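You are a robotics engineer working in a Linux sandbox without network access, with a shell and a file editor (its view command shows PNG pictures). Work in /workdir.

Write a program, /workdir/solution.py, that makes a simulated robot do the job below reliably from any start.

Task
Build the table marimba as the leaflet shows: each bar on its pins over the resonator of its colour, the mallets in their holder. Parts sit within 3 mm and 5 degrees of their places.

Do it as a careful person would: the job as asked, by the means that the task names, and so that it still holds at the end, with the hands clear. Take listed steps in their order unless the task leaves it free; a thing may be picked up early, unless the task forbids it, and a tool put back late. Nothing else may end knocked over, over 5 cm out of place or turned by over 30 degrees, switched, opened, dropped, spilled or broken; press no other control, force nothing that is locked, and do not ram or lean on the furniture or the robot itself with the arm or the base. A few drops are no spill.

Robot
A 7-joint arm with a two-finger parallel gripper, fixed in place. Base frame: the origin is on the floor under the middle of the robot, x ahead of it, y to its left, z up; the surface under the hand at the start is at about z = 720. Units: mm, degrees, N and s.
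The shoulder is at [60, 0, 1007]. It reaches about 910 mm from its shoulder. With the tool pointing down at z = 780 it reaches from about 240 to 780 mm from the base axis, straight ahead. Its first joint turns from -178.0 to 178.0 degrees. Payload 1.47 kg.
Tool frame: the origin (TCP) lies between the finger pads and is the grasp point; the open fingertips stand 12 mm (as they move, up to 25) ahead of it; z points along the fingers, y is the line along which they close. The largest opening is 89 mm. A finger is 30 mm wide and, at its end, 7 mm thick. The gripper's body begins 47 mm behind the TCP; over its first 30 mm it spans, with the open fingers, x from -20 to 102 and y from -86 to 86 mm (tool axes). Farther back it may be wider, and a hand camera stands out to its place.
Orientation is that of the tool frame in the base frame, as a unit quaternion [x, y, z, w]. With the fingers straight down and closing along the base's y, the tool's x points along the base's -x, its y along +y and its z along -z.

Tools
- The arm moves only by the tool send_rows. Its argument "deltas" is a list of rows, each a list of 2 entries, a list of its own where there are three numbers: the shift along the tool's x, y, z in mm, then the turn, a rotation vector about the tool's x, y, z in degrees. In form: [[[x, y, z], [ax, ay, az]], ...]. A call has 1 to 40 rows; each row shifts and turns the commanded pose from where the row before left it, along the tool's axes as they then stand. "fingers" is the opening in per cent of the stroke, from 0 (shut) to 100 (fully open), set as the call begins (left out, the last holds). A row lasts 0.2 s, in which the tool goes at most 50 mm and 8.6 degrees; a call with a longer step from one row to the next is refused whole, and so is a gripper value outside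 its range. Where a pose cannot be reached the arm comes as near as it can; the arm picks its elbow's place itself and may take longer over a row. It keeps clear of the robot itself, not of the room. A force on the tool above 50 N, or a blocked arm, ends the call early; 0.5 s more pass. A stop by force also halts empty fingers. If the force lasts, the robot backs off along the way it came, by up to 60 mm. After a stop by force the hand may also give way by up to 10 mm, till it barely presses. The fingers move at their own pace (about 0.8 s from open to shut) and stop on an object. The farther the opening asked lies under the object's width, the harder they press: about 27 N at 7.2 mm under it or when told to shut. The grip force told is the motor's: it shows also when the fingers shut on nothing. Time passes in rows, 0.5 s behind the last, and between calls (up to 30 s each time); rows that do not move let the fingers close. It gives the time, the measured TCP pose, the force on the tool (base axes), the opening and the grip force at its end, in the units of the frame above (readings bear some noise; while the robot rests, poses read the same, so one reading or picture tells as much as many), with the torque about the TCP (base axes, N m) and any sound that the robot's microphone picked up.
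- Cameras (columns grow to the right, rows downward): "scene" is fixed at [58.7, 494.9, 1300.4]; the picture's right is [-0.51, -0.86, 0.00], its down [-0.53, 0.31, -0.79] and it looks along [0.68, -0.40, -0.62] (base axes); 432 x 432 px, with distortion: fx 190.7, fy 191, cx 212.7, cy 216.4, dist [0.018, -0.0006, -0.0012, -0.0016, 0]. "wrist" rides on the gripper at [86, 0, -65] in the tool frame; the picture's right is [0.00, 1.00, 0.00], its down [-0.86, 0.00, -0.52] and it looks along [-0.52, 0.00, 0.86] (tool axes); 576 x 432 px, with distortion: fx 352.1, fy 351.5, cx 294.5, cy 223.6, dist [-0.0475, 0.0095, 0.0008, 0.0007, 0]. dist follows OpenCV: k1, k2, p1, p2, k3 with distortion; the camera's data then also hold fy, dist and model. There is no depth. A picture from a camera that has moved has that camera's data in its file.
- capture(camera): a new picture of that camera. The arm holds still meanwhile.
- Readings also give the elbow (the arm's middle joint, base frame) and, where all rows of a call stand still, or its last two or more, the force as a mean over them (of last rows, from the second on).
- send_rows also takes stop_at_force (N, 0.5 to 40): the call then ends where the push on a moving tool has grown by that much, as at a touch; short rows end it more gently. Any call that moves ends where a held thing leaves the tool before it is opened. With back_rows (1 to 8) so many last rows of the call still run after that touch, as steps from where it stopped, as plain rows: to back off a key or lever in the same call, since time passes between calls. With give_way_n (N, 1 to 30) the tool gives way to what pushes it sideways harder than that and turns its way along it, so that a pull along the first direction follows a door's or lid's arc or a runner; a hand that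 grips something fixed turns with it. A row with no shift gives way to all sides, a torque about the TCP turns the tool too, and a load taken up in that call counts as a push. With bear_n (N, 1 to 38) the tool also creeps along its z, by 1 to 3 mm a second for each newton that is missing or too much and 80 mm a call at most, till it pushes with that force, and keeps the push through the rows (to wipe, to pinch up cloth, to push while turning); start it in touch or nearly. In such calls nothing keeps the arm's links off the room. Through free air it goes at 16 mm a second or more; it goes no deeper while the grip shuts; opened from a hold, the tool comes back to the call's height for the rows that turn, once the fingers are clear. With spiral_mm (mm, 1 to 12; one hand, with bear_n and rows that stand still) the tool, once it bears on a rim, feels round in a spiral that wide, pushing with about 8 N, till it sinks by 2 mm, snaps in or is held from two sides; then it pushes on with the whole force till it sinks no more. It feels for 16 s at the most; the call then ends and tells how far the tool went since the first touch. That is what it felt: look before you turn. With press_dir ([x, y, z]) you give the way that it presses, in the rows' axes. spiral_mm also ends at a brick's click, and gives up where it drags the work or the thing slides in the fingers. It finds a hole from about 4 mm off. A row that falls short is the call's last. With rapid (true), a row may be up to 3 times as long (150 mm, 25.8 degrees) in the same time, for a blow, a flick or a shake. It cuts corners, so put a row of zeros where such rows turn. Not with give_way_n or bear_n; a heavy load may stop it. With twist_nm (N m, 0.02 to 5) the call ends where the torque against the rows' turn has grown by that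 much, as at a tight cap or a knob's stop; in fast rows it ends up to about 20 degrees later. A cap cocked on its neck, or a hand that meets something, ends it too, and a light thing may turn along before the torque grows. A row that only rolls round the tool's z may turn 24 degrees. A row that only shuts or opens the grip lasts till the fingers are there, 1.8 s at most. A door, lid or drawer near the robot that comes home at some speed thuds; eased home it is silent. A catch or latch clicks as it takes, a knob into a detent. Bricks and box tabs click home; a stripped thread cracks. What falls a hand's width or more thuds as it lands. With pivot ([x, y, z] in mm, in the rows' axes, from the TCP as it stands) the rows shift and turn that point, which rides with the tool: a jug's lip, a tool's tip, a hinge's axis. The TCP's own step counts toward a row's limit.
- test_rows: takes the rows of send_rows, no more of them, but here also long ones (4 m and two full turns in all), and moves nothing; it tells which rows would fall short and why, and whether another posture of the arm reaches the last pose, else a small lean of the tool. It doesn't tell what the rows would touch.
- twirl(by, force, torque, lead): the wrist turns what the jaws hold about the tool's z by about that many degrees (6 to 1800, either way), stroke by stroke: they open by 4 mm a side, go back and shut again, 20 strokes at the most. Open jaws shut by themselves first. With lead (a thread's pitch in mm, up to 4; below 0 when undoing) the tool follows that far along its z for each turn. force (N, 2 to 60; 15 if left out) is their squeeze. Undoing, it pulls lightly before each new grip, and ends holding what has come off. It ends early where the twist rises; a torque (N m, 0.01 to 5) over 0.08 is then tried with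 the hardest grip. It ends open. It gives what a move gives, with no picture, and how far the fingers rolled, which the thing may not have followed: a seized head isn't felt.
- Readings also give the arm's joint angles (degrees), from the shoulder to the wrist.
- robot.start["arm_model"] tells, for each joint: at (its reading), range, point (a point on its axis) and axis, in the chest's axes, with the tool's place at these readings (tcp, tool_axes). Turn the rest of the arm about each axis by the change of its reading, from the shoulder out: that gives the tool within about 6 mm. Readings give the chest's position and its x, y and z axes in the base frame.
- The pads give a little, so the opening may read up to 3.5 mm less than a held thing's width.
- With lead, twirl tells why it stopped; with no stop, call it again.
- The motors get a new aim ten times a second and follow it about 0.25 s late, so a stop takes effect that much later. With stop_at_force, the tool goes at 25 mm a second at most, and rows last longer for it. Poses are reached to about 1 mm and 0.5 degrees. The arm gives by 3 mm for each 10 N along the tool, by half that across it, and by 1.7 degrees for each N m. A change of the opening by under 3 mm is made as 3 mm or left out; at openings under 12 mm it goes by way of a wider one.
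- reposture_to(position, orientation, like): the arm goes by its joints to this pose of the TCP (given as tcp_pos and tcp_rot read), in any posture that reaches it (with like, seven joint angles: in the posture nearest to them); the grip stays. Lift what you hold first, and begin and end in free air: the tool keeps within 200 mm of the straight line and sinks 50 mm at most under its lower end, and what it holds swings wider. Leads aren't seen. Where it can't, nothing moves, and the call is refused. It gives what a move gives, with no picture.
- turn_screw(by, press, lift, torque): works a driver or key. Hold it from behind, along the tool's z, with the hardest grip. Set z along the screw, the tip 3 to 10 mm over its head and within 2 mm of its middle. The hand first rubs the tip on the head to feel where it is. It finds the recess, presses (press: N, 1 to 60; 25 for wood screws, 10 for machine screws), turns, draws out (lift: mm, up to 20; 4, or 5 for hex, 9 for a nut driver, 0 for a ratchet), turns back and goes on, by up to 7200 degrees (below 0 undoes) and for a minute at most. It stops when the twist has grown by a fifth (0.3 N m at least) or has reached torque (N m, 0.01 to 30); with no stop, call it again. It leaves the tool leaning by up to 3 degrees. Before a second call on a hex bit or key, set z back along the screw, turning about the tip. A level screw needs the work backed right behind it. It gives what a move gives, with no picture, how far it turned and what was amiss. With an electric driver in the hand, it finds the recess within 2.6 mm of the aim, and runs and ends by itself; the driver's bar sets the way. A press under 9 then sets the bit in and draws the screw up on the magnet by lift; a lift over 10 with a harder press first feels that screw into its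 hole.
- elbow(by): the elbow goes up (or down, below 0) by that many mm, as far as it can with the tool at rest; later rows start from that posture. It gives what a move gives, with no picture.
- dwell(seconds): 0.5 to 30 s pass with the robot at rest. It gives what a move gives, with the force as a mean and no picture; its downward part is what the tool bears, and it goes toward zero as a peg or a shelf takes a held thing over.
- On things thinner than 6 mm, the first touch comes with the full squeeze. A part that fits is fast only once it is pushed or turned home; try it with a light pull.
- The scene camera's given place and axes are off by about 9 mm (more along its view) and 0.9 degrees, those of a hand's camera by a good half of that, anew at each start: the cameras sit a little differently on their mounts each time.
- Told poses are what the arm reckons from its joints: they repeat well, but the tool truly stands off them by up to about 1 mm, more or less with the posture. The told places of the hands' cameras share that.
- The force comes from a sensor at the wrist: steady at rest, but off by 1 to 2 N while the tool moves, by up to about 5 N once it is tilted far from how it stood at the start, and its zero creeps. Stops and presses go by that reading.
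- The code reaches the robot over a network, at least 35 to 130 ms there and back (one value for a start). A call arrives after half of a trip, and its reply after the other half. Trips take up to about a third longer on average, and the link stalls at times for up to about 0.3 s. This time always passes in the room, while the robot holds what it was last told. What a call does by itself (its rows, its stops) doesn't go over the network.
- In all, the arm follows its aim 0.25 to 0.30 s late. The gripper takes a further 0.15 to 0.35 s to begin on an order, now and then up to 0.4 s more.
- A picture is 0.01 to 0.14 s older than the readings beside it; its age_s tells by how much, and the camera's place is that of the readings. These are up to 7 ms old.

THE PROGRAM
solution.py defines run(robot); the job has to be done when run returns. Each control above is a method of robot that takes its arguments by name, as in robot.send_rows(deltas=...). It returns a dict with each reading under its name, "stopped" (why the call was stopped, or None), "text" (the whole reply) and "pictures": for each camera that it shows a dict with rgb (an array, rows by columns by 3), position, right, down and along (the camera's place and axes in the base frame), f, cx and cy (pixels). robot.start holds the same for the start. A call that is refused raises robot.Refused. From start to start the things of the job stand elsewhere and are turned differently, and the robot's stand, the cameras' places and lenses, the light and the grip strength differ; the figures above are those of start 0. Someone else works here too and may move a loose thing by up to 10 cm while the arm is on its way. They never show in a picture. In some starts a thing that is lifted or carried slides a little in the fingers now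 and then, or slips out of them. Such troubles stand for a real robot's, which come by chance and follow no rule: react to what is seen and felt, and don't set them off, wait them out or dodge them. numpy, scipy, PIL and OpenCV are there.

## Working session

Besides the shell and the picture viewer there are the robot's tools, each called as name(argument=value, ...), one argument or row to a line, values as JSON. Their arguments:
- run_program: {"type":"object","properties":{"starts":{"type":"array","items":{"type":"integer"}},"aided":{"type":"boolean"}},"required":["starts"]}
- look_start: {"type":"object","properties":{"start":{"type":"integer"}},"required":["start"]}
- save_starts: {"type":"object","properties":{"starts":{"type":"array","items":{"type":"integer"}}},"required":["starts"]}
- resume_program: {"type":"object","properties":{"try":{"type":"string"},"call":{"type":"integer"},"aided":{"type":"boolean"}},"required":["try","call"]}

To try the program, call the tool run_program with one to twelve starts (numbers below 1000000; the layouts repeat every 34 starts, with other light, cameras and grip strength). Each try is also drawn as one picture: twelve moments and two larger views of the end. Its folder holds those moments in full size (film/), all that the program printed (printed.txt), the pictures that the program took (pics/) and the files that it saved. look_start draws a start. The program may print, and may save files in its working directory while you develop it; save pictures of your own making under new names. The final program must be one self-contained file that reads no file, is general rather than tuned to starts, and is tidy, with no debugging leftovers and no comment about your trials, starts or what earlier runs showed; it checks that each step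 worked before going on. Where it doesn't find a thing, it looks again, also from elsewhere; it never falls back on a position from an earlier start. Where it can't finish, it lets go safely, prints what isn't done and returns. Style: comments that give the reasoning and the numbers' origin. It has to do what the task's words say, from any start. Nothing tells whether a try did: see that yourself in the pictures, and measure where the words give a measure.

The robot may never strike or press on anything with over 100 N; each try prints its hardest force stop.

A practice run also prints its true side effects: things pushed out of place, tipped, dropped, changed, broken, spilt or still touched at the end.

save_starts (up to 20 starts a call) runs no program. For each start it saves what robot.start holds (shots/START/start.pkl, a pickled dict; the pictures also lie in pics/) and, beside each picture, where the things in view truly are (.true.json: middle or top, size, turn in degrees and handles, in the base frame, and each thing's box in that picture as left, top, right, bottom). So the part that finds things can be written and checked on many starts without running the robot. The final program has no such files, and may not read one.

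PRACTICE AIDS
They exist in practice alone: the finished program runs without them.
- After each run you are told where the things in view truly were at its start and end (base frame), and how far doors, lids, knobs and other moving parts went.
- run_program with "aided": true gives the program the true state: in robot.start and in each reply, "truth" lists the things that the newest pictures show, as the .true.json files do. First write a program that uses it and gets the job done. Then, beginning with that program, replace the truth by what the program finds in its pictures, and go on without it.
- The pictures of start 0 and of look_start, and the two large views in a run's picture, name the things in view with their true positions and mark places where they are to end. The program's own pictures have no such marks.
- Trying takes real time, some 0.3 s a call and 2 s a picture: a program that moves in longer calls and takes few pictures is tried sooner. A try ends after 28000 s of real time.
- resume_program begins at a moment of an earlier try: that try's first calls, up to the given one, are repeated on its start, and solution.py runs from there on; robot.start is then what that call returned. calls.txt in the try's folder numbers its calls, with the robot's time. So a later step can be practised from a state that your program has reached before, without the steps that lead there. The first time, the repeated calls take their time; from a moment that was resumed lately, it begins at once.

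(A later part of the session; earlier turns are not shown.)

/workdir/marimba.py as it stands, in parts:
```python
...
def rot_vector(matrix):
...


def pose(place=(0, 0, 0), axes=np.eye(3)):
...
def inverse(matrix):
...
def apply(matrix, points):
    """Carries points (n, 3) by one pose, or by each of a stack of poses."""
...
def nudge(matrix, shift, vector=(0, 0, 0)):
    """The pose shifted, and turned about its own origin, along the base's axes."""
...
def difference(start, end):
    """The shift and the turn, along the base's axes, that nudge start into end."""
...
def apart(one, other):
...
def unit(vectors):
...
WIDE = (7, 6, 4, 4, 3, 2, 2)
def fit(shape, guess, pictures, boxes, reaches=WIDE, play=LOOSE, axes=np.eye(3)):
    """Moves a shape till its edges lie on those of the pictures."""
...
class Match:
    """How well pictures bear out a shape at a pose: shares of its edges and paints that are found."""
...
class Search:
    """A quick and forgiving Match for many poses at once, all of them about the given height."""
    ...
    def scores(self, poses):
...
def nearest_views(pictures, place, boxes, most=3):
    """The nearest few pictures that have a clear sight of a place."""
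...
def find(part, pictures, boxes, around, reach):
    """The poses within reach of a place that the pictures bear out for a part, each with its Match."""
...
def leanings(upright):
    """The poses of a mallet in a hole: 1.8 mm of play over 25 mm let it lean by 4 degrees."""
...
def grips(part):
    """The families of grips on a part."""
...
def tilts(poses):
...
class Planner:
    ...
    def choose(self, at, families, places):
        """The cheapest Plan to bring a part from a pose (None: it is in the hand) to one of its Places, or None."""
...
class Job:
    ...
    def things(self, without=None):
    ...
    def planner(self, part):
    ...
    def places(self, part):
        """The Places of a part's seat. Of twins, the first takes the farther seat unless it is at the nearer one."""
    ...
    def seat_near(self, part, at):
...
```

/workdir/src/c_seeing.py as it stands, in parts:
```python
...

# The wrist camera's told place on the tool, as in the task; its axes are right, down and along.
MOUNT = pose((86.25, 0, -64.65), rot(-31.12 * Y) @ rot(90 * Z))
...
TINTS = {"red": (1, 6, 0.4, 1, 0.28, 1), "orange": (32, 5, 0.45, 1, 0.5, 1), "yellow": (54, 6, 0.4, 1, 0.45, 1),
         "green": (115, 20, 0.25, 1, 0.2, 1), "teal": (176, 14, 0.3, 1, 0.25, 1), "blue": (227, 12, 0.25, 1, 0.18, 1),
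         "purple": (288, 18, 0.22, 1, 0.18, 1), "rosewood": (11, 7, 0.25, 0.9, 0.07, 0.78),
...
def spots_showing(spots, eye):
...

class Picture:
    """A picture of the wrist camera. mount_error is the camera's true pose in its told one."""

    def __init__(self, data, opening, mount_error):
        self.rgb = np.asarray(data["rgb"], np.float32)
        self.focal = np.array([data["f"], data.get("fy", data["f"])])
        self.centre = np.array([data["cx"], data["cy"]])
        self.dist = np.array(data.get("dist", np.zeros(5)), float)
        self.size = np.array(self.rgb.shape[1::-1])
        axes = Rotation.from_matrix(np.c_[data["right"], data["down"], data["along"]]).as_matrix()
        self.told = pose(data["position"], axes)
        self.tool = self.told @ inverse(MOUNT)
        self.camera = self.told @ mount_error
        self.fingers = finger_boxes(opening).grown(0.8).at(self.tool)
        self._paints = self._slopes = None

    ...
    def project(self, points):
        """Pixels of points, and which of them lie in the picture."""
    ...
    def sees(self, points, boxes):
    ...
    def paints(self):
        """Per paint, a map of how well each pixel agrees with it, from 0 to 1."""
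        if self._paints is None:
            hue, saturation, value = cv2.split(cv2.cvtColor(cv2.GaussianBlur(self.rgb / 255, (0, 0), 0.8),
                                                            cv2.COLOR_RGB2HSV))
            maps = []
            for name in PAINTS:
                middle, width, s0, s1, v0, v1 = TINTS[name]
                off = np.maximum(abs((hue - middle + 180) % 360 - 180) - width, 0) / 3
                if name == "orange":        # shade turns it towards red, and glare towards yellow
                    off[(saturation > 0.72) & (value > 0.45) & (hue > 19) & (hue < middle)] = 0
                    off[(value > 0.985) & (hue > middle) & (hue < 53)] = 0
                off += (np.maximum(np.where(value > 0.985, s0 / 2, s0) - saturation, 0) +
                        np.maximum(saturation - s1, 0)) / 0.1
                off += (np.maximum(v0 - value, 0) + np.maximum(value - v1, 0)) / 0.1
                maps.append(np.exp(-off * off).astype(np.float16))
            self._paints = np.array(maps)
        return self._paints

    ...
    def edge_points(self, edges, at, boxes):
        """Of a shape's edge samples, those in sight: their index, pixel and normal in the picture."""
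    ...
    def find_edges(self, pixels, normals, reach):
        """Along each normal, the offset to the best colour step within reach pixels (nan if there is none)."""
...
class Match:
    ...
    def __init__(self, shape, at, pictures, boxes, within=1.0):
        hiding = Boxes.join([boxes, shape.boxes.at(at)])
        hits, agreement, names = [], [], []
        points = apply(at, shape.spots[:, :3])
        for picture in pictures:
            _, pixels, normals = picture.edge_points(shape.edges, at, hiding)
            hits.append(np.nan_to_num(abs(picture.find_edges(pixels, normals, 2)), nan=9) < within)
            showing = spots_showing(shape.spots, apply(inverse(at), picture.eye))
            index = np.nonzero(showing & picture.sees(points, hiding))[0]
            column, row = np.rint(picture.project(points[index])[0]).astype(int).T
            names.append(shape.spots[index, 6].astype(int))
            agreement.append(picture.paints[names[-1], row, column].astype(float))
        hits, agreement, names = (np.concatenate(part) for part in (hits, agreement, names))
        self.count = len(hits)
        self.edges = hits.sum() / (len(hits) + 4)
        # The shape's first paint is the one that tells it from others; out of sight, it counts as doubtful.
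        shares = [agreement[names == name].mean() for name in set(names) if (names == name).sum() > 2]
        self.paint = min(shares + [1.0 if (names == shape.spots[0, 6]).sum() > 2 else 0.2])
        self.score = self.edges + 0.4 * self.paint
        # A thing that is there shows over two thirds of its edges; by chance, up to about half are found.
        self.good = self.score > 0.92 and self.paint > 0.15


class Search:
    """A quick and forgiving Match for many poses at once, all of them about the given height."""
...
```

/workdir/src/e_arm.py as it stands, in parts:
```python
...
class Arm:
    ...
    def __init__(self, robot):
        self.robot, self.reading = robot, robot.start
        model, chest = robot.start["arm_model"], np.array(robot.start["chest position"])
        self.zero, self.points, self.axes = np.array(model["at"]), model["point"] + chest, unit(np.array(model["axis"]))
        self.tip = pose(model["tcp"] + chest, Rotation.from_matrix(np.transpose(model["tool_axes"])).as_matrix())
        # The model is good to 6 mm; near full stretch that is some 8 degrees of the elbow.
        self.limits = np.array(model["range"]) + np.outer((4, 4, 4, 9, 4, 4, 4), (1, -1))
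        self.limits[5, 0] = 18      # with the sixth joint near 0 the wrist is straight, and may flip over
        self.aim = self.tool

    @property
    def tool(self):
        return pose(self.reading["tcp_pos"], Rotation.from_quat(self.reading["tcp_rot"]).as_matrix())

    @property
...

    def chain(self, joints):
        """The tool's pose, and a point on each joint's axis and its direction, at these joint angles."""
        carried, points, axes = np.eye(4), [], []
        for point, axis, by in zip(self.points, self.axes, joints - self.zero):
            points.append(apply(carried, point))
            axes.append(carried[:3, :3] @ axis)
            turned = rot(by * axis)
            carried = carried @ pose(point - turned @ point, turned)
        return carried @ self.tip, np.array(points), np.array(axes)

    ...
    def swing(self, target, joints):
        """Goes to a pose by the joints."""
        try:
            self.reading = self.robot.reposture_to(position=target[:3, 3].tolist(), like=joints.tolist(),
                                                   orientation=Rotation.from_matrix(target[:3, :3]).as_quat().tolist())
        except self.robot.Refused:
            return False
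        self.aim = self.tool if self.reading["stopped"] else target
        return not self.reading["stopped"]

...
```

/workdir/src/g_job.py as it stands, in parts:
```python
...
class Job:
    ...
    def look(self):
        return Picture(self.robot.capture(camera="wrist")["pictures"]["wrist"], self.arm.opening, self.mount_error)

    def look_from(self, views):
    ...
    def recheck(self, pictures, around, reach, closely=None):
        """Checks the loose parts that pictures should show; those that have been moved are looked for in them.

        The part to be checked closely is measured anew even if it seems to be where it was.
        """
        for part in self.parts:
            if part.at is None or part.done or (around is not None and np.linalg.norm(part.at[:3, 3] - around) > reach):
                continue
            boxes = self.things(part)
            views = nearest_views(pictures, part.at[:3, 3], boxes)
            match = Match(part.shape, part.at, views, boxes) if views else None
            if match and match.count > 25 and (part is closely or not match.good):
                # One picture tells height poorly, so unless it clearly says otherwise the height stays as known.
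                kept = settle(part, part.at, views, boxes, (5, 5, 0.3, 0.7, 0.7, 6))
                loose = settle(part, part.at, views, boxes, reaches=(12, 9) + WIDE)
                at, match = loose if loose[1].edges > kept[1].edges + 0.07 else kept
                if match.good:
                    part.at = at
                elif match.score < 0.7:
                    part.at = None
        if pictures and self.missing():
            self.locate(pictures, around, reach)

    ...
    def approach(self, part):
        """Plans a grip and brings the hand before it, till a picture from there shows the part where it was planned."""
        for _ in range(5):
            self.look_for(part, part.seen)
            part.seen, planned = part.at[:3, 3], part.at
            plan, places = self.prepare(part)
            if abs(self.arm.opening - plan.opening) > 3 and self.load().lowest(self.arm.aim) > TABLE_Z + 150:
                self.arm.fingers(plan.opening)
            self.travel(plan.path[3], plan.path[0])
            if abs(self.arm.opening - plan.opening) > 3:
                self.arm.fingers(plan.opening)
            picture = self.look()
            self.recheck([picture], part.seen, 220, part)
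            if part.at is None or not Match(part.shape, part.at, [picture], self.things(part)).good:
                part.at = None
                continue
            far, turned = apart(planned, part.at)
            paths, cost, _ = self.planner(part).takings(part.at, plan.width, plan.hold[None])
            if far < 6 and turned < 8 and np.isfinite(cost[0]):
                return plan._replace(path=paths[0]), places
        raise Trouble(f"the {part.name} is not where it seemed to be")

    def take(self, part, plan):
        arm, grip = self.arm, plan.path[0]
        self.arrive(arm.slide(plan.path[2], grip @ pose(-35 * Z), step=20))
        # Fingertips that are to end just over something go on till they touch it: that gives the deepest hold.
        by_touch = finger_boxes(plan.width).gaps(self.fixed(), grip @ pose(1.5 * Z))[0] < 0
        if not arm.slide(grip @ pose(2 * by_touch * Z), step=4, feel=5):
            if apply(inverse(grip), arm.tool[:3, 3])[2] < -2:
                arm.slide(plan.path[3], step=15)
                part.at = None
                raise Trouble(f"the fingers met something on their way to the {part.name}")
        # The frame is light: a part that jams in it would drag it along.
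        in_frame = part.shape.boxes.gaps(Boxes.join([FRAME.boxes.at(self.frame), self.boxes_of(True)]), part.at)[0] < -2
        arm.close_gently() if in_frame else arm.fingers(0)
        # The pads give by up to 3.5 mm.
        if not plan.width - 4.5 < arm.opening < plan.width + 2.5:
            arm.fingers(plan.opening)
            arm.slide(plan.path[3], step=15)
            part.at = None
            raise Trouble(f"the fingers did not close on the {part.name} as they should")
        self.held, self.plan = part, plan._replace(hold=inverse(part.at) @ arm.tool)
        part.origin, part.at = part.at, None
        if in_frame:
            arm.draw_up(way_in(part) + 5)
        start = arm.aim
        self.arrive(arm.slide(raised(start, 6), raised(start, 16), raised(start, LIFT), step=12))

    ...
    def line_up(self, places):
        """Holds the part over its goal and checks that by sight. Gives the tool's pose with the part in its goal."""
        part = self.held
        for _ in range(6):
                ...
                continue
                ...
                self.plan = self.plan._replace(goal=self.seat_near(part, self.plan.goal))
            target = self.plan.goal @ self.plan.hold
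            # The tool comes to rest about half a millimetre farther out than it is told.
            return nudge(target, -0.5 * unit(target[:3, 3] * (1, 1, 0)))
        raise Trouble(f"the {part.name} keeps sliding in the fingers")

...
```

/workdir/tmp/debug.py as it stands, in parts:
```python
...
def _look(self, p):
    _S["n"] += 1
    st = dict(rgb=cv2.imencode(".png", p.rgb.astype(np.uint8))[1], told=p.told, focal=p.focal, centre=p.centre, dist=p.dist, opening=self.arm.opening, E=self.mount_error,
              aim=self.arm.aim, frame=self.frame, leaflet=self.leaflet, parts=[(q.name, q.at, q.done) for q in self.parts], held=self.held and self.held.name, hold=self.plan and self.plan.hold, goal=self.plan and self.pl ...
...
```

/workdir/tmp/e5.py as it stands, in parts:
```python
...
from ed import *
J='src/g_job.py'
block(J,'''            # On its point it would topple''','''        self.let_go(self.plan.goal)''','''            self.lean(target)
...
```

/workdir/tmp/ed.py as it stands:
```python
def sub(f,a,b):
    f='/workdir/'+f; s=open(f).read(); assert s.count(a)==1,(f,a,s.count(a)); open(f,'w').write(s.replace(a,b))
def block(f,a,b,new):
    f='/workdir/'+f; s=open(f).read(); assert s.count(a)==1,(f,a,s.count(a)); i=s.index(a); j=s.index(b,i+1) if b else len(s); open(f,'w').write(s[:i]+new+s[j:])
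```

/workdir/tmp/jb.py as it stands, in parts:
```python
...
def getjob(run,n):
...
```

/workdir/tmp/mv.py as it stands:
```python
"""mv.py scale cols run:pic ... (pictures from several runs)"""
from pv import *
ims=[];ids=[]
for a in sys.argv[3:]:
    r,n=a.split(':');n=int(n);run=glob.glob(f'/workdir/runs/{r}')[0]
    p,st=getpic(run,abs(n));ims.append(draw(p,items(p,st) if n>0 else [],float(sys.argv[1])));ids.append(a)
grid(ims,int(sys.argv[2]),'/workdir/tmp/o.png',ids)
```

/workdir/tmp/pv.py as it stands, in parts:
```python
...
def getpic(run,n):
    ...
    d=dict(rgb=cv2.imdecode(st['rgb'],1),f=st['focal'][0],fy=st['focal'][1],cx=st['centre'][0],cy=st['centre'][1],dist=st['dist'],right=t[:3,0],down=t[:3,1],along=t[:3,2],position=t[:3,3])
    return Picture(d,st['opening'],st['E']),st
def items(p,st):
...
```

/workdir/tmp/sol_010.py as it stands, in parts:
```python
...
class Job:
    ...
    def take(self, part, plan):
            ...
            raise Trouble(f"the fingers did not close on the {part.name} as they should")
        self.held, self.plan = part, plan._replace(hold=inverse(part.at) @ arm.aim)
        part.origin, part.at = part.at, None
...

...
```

```bash
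cd /workdir && export OMP_NUM_THREADS=1 OPENBLAS_NUM_THREADS=1 && python tmp/mv.py 1 3 019_start10:81 019_start10:83 019_start10:84; cat > tmp/t25.py <<'EOF'
from jb import *
j,p,st=getjob('019_start10',84);run=glob.glob('/workdir/runs/019_start10')[0]
pics=[getpic(run,k)[0] for k in (82,83,84)]
for part in j.parts[-2:]:
    guess = seat = j.seat_near(part, part.at);things=j.things(part)
    sc=Search(part.shape, pics, things, seat[2, 3]).scores(leanings(seat));guess=leanings(seat)[sc.argmax()]
    print(np.concatenate(difference(seat,guess)).round(1),sc.max())
    for g in (guess,part.at):
        at = fit(part.shape, g, pics, things, WIDE, (2, 2, 0.1, 1,1, 2));m=Match(part.shape, at, pics, things, within=1.5)
        print('  ',np.concatenate(difference(seat,at)).round(1),m.edges,m.count)
    part.done=False
    pl=j.planner(part).choose(part.at,grips(part),j.places(part)); print(pl and (pl.cost,pl.opening,tilts(pl.path[0])))
    part.done=True
EOF
python tmp/t25.py
```

```text
[ 5.9  2.9 -0.2 -1.3  2.6  0. ] 1.1593628812145877
   [ 5.5  2.8 -0.2 -1.2  2.8 -0. ] 0.8888888888888888 41
   [ 5.4  2.8 -0.1 -1.   2.4 -0.1] 0.8636363636363636 40
(np.float64(1.8041535527771606), np.float64(38.0), np.float64(2.64765451082587))
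[-3.6  0.  -0.  -0.  -1.6 -0. ] 1.0300844068651076
   [ 0.4  5.4 -0.  -0.6 -0.5 -0.1] 0.8536585365853658 37
   [ 0.6  5.6 -0.1 -2.1  0.5 -0.1] 0.9069767441860465 39
(np.float64(1.8337107184311876), np.float64(38.0), np.float64(1.9967517717851606))
```

View /workdir/tmp/o.png

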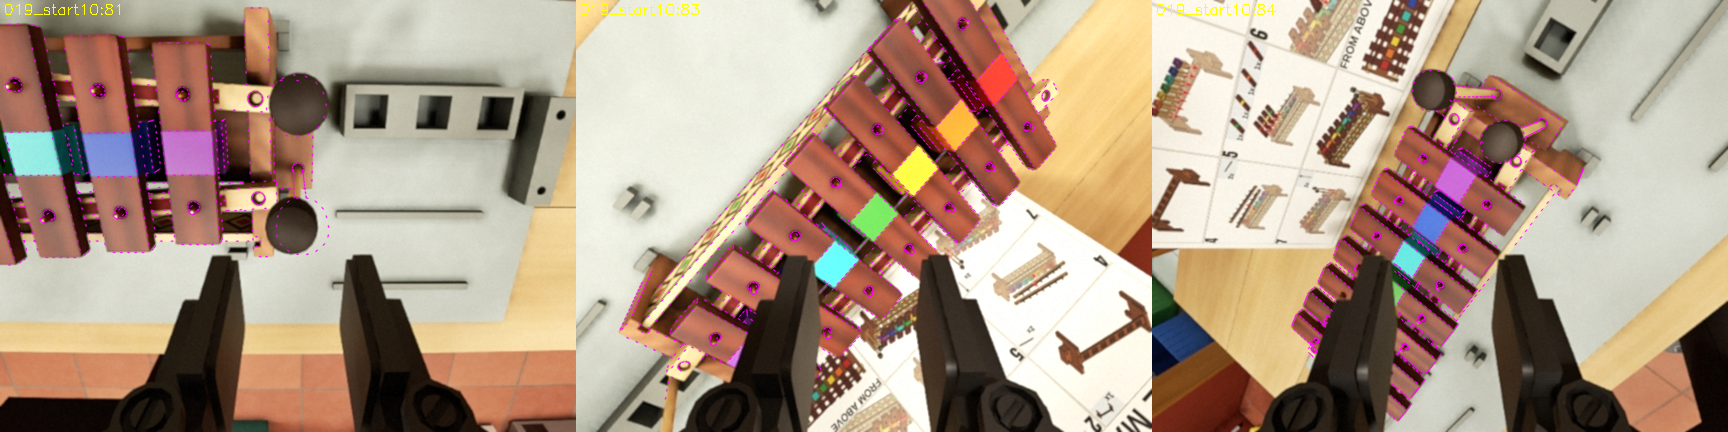

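```bash
cd /workdir && export OMP_NUM_THREADS=1 OPENBLAS_NUM_THREADS=1 && cp -r src tmp/src_019 && cat > tmp/e1.py <<'EOF'
import sys; sys.path.insert(0,'tmp')
from ed import *
# 1. mount and miss
sub('src/c_seeing.py','''class Picture:
    """A picture of the wrist camera. mount_error is the camera's true pose in its told one."""

    def __init__(self, data, opening, mount_error):
''','''def told_pose(data):
    axes = np.c_[data["right"], data["down"], data["along"]]
    return pose(data["position"], Rotation.from_matrix(axes).as_matrix())


class Picture:
    """A picture of the wrist camera. mount is its told pose on the tool, mount_error its true pose in the told one."""

    def __init__(self, data, opening, mount, mount_error):
''')
sub('src/c_seeing.py','''        axes = Rotation.from_matrix(np.c_[data["right"], data["down"], data["along"]]).as_matrix()
        self.told = pose(data["position"], axes)
        self.tool = self.told @ inverse(MOUNT)
''','''        self.told = told_pose(data)
        self.tool = self.told @ inverse(mount)
''')
sub('src/c_seeing.py',"# The wrist camera's told place on the tool, as in the task; its axes are right, down and along.",
"# The wrist camera's place on the tool, as in the task; its axes are right, down and along.")
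sub('src/e_arm.py','''        self.aim = self.tool

    @property
    def tool(self):
        return pose(self.reading["tcp_pos"], Rotation.from_quat(self.reading["tcp_rot"]).as_matrix())
''','''        self.mount, self.miss, self.comparisons = MOUNT, np.zeros(3), []
        self.aim = self.tool

    @property
    def tool(self):
        return pose(self.reading["tcp_pos"] + self.miss, Rotation.from_quat(self.reading["tcp_rot"]).as_matrix())
''')
sub('src/e_arm.py','''    def chain(self, joints):
''','''    def compare(self, told):
        """Learns from the camera's told poses where its mount is, and by how much the tool misses what it is told.

        The one offset turns with the tool and the other does not, which tells them apart. They are up to 8 mm and
        0.7 mm, and each move ends some 0.45 mm off by chance.
        """
        offset = (told @ inverse(MOUNT))[:3, 3] - (self.aim[:3, 3] - self.miss)
        self.comparisons.append(np.c_[self.aim[:3, :3], X, Y, offset])
        rows = np.vstack(self.comparisons + [np.c_[np.diag(0.45 / np.array((8, 8, 8, 0.7, 0.7))), np.zeros(5)]])
        offsets = np.linalg.lstsq(rows[:, :5], rows[:, 5], rcond=None)[0]
        self.aim = nudge(self.aim, np.r_[offsets[3:], 0] - self.miss)
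        self.mount, self.miss = pose(offsets[:3]) @ MOUNT, np.r_[offsets[3:], 0]

    def chain(self, joints):
''')
sub('src/e_arm.py','''position=target[:3, 3].tolist(), like''','''position=(target[:3, 3] - self.miss).tolist(), like''')
sub('src/g_job.py','''        return Picture(self.robot.capture(camera="wrist")["pictures"]["wrist"], self.arm.opening, self.mount_error)
''','''        data = self.robot.capture(camera="wrist")["pictures"]["wrist"]
        self.arm.compare(told_pose(data))
        return Picture(data, self.arm.opening, self.arm.mount, self.mount_error)
''')
sub('src/g_job.py','''            target = self.plan.goal @ self.plan.hold
            # The tool comes to rest about half a millimetre farther out than it is told.
            return nudge(target, -0.5 * unit(target[:3, 3] * (1, 1, 0)))
''','''            return self.plan.goal @ self.plan.hold
''')
sub('src/g_job.py','hold=inverse(part.at) @ arm.tool)','hold=inverse(part.at) @ arm.aim)')
# 2. colours, Match
sub('src/c_seeing.py','"green": (115, 20,','"green": (110, 26,')
sub('src/c_seeing.py','''                off += (np.maximum(np.where(value''','''                if name == "pale":          # in shade it is lit by the table alone, which makes it deep orange
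                    shaded = (saturation > 0.6) & (saturation < 0.9) & (hue > 24) & (hue < middle)
                    maps.append(shaded * (value > 0.2) * (value < 0.7) * 0.5)
                off += (np.maximum(np.where(value''') if 0 else None
block('src/c_seeing.py','''        hits, agreement, names = [], [], []
''','''        # The shape's first paint''','''        hits, edges, agreement, names = [], [], [], []
        points = apply(at, shape.spots[:, :3])
        for picture in pictures:
            index, pixels, normals = picture.edge_points(shape.edges, at, hiding)
            hits.append(np.nan_to_num(abs(picture.find_edges(pixels, normals, 2)), nan=9) < within)
            edges.append(shape.edges[index])
            showing = spots_showing(shape.spots, apply(inverse(at), picture.eye))
            index = np.nonzero(showing & picture.sees(points, hiding))[0]
            column, row = np.rint(picture.project(points[index])[0]).astype(int).T
            names.append(shape.spots[index, 6].astype(int))
            agreement.append(picture.paints[names[-1], row, column].astype(float))
        hits, edges, agreement, names = (np.concatenate(part) for part in (hits, edges, agreement, names))
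        self.count = len(hits)
        self.edges = hits.sum() / (len(hits) + 4)
        # A part that is long in x fits nearly as well when slid along itself; only the edges across its ends tell.
        across_ends = (abs(edges[:, 0]) > shape.corners[-1, 0] - 18) & (abs(edges[:, 3]) < 0.9)
        self.ends = hits[across_ends].sum() / (across_ends.sum() + 3)
''')
sub('src/c_seeing.py','''        self.good = self.score > 0.92 and self.paint > 0.15
''','''        self.good = self.score > 0.92 and self.paint > 0.15
        # Shade and glare can spoil any colour. To confirm a part that is known to be there, its edges will do.
        self.confirms = self.good or (self.edges > 0.85 and self.count > 50)
''')
sub('src/g_job.py','(part is closely or not match.good)','(part is closely or not match.confirms)')
sub('src/g_job.py','''                if match.good:
                    part.at = at''','''                if match.confirms:
                    part.at = at''')
sub('src/g_job.py','self.things(part)).good:','self.things(part)).confirms:')
EOF
python tmp/e1.py; grep -n "Picture(" tmp/*.py | head; sed -i "s/Picture(d,st\['opening'\],st\['E'\])/Picture(d,st['opening'],st.get('mount',MOUNT),st['E'])/" tmp/pv.py; sed -i 's/E=self.mount_error,/E=self.mount_error, mount=self.arm.mount, miss=self.arm.miss,/' tmp/debug.py; ./mk.sh
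cat > tmp/t26.py <<'EOF'
from jb import *
import time
run=glob.glob('/workdir/runs/019_start13')[0]
def show(j,q,pics,around,reach):
    q.at=None;t=time.time()
    for at,m in find(q,pics,j.things(),around,reach): print('   ',at[:3,3].round(),rot_vector(at[:3,:3]).round(),f'edges {m.edges:.2f} paint {m.paint:.2f} ends {m.ends:.2f} n {m.count}')
for n,ks,ar in ((62,[62],(407,-40,736)),(67,[65,66,67],(407,-40,736)),(78,[77,78],(535,-35,857))):
    j,p,st=getjob('019_start13',n);q=[a for a in j.parts if a.kind=='rail'][0]
    print(n,q.at is None);show(j,q,[getpic(run,k)[0] for k in ks],np.array(ar,float),220)
for r in ('019_start13','019_start6','019_start22','019_start4','014_start3'):
    j,p,st=getjob(r,10)
    for q in j.parts:
        if q.kind in('rail','panel'):
            v=nearest_views(j.overview,q.at[:3,3],j.things(q),4);print(r,q.name,[ (round(m.edges,2),round(m.ends,2)) for m in [Match(q.shape,q.at@pose(s*X),v,j.things(q)) for s in (0,2,45,-45)]])
EOF
python tmp/t26.py | sed 's/np.float64//g'
```

```text
tmp/common.py:19:    D=pickle.load(open(f,'rb'));P=[Picture(v['pic'],88.7,np.eye(4)) for v in D['views']]
tmp/e1.py:55:sub('src/g_job.py','''        return Picture(self.robot.capture(camera="wrist")["pictures"]["wrist"], self.arm.opening, self.mount_error)
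tmp/e1.py:58:        return Picture(data, self.arm.opening, self.arm.mount, self.mount_error)
tmp/pv.py:6:    return Picture(d,st['opening'],st['E']),st
tmp/sol_010.py:1276:        return Picture(self.robot.capture(camera="wrist")["pictures"]["wrist"], self.arm.opening, self.mount_error)
tmp/t3.py:3:    D=pickle.load(open(f,'rb'));P=[Picture(v['pic'],88.7,np.eye(4)) for v in D['views']]
tmp/t4.py:4:    D=pickle.load(open(f,'rb'));T,E=pickle.load(open(f.replace('views','cal'),'rb'));P=[Picture(v['pic'],88.7,E) for v in D['views']]
tmp/t5.py:4:    D=pickle.load(open(f,'rb'));P=[Picture(v['pic'],88.7,np.eye(4)) for v in D['views']]
62 True
    [366. -84. 736.] [ -0.   0. -90.] edges 0.97 paint 0.20 ends 0.00 n 141
    [ 366. -129.  736.] [ -0.  -0. -90.] edges 0.96 paint 0.20 ends 0.00 n 138
    [366.   6. 736.] [  0.   0. -90.] edges 0.93 paint 0.20 ends 0.43 n 158
67 False
    [366. -39. 736.] [ 0.  0. 90.] edges 0.93 paint 1.00 ends 0.87 n 585
    [366. -39. 736.] [ -0.   0. -90.] edges 0.93 paint 1.00 ends 0.87 n 585
    [367. -12. 739.] [ 4.  2. 90.] edges 0.75 paint 0.78 ends 0.00 n 385
    [366. -84. 736.] [ 0.  0. 90.] edges 0.84 paint 0.83 ends 0.26 n 580
    [356. -36. 727.] [-50.  52. -79.] edges 0.64 paint 0.96 ends 0.32 n 438
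    [367.   7. 737.] [-0. -0. 90.] edges 0.90 paint 0.94 ends 0.00 n 397
    [367.   7. 738.] [ -0.   0. -90.] edges 0.91 paint 0.94 ends 0.00 n 397
    [366.   7. 736.] [-0.  0. 90.] edges 0.90 paint 0.94 ends 0.00 n 397
    [358. -39. 734.] [41. 42. 83.] edges 0.78 paint 0.95 ends 0.59 n 583
    [367. -15. 738.] [ -2.   4. -90.] edges 0.74 paint 1.00 ends 0.00 n 384
    [366. -84. 736.] [ -0.   0. -90.] edges 0.84 paint 0.83 ends 0.26 n 580
78 True
    [557.  86. 736.] [ 77. -81. -61.] edges 0.68 paint 0.97 ends 0.00 n 93
    [552. -70. 740.] [ 62. -70. -69.] edges 0.61 paint 1.00 ends 0.50 n 401
019_start13 panel [((0.97), (0.88)), ((0.93), (0.5)), ((0.83), (0.33)), ((0.84), (0.45))]
019_start13 rail [((0.94), (0.92)), ((0.82), (0.31)), ((0.83), (0.29)), ((0.82), (0.18))]
019_start13 rail [((0.93), (0.93)), ((0.83), (0.38)), ((0.81), (0.33)), ((0.81), (0.26))]
019_start6 panel [((0.98), (0.9)), ((0.93), (0.42)), ((0.87), (0.48)), ((0.87), (0.4))]
019_start6 rail [((0.92), (0.93)), ((0.85), (0.55)), ((0.84), (0.25)), ((0.8), (0.33))]
019_start6 rail [((0.92), (0.87)), ((0.81), (0.3)), ((0.82), (0.22)), ((0.82), (0.19))]
019_start22 panel [((0.98), (0.92)), ((0.91), (0.35)), ((0.84), (0.33)), ((0.84), (0.47))]
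019_start22 rail [((0.92), (0.88)), ((0.82), (0.26)), ((0.8), (0.31)), ((0.81), (0.29))]
019_start22 rail [((0.91), (0.89)), ((0.81), (0.33)), ((0.82), (0.29)), ((0.8), (0.15))]
019_start4 panel [((0.97), (0.83)), ((0.92), (0.4)), ((0.83), (0.28)), ((0.84), (0.39))]
019_start4 rail [((0.89), (0.94)), ((0.79), (0.35)), ((0.77), (0.42)), ((0.77), (0.35))]
019_start4 rail [((0.88), (0.88)), ((0.75), (0.17)), ((0.77), (0.33)), ((0.78), (0.2))]
014_start3 panel [((0.98), (0.9)), ((0.91), (0.42)), ((0.86), (0.52)), ((0.84), (0.41))]
014_start3 rail [((0.95), (0.95)), ((0.81), (0.33)), ((0.83), (0.33)), ((0.85), (0.2))]
014_start3 rail [((0.95), (0.95)), ((0.83), (0.33)), ((0.82), (0.39)), ((0.84), (0.37))]
```

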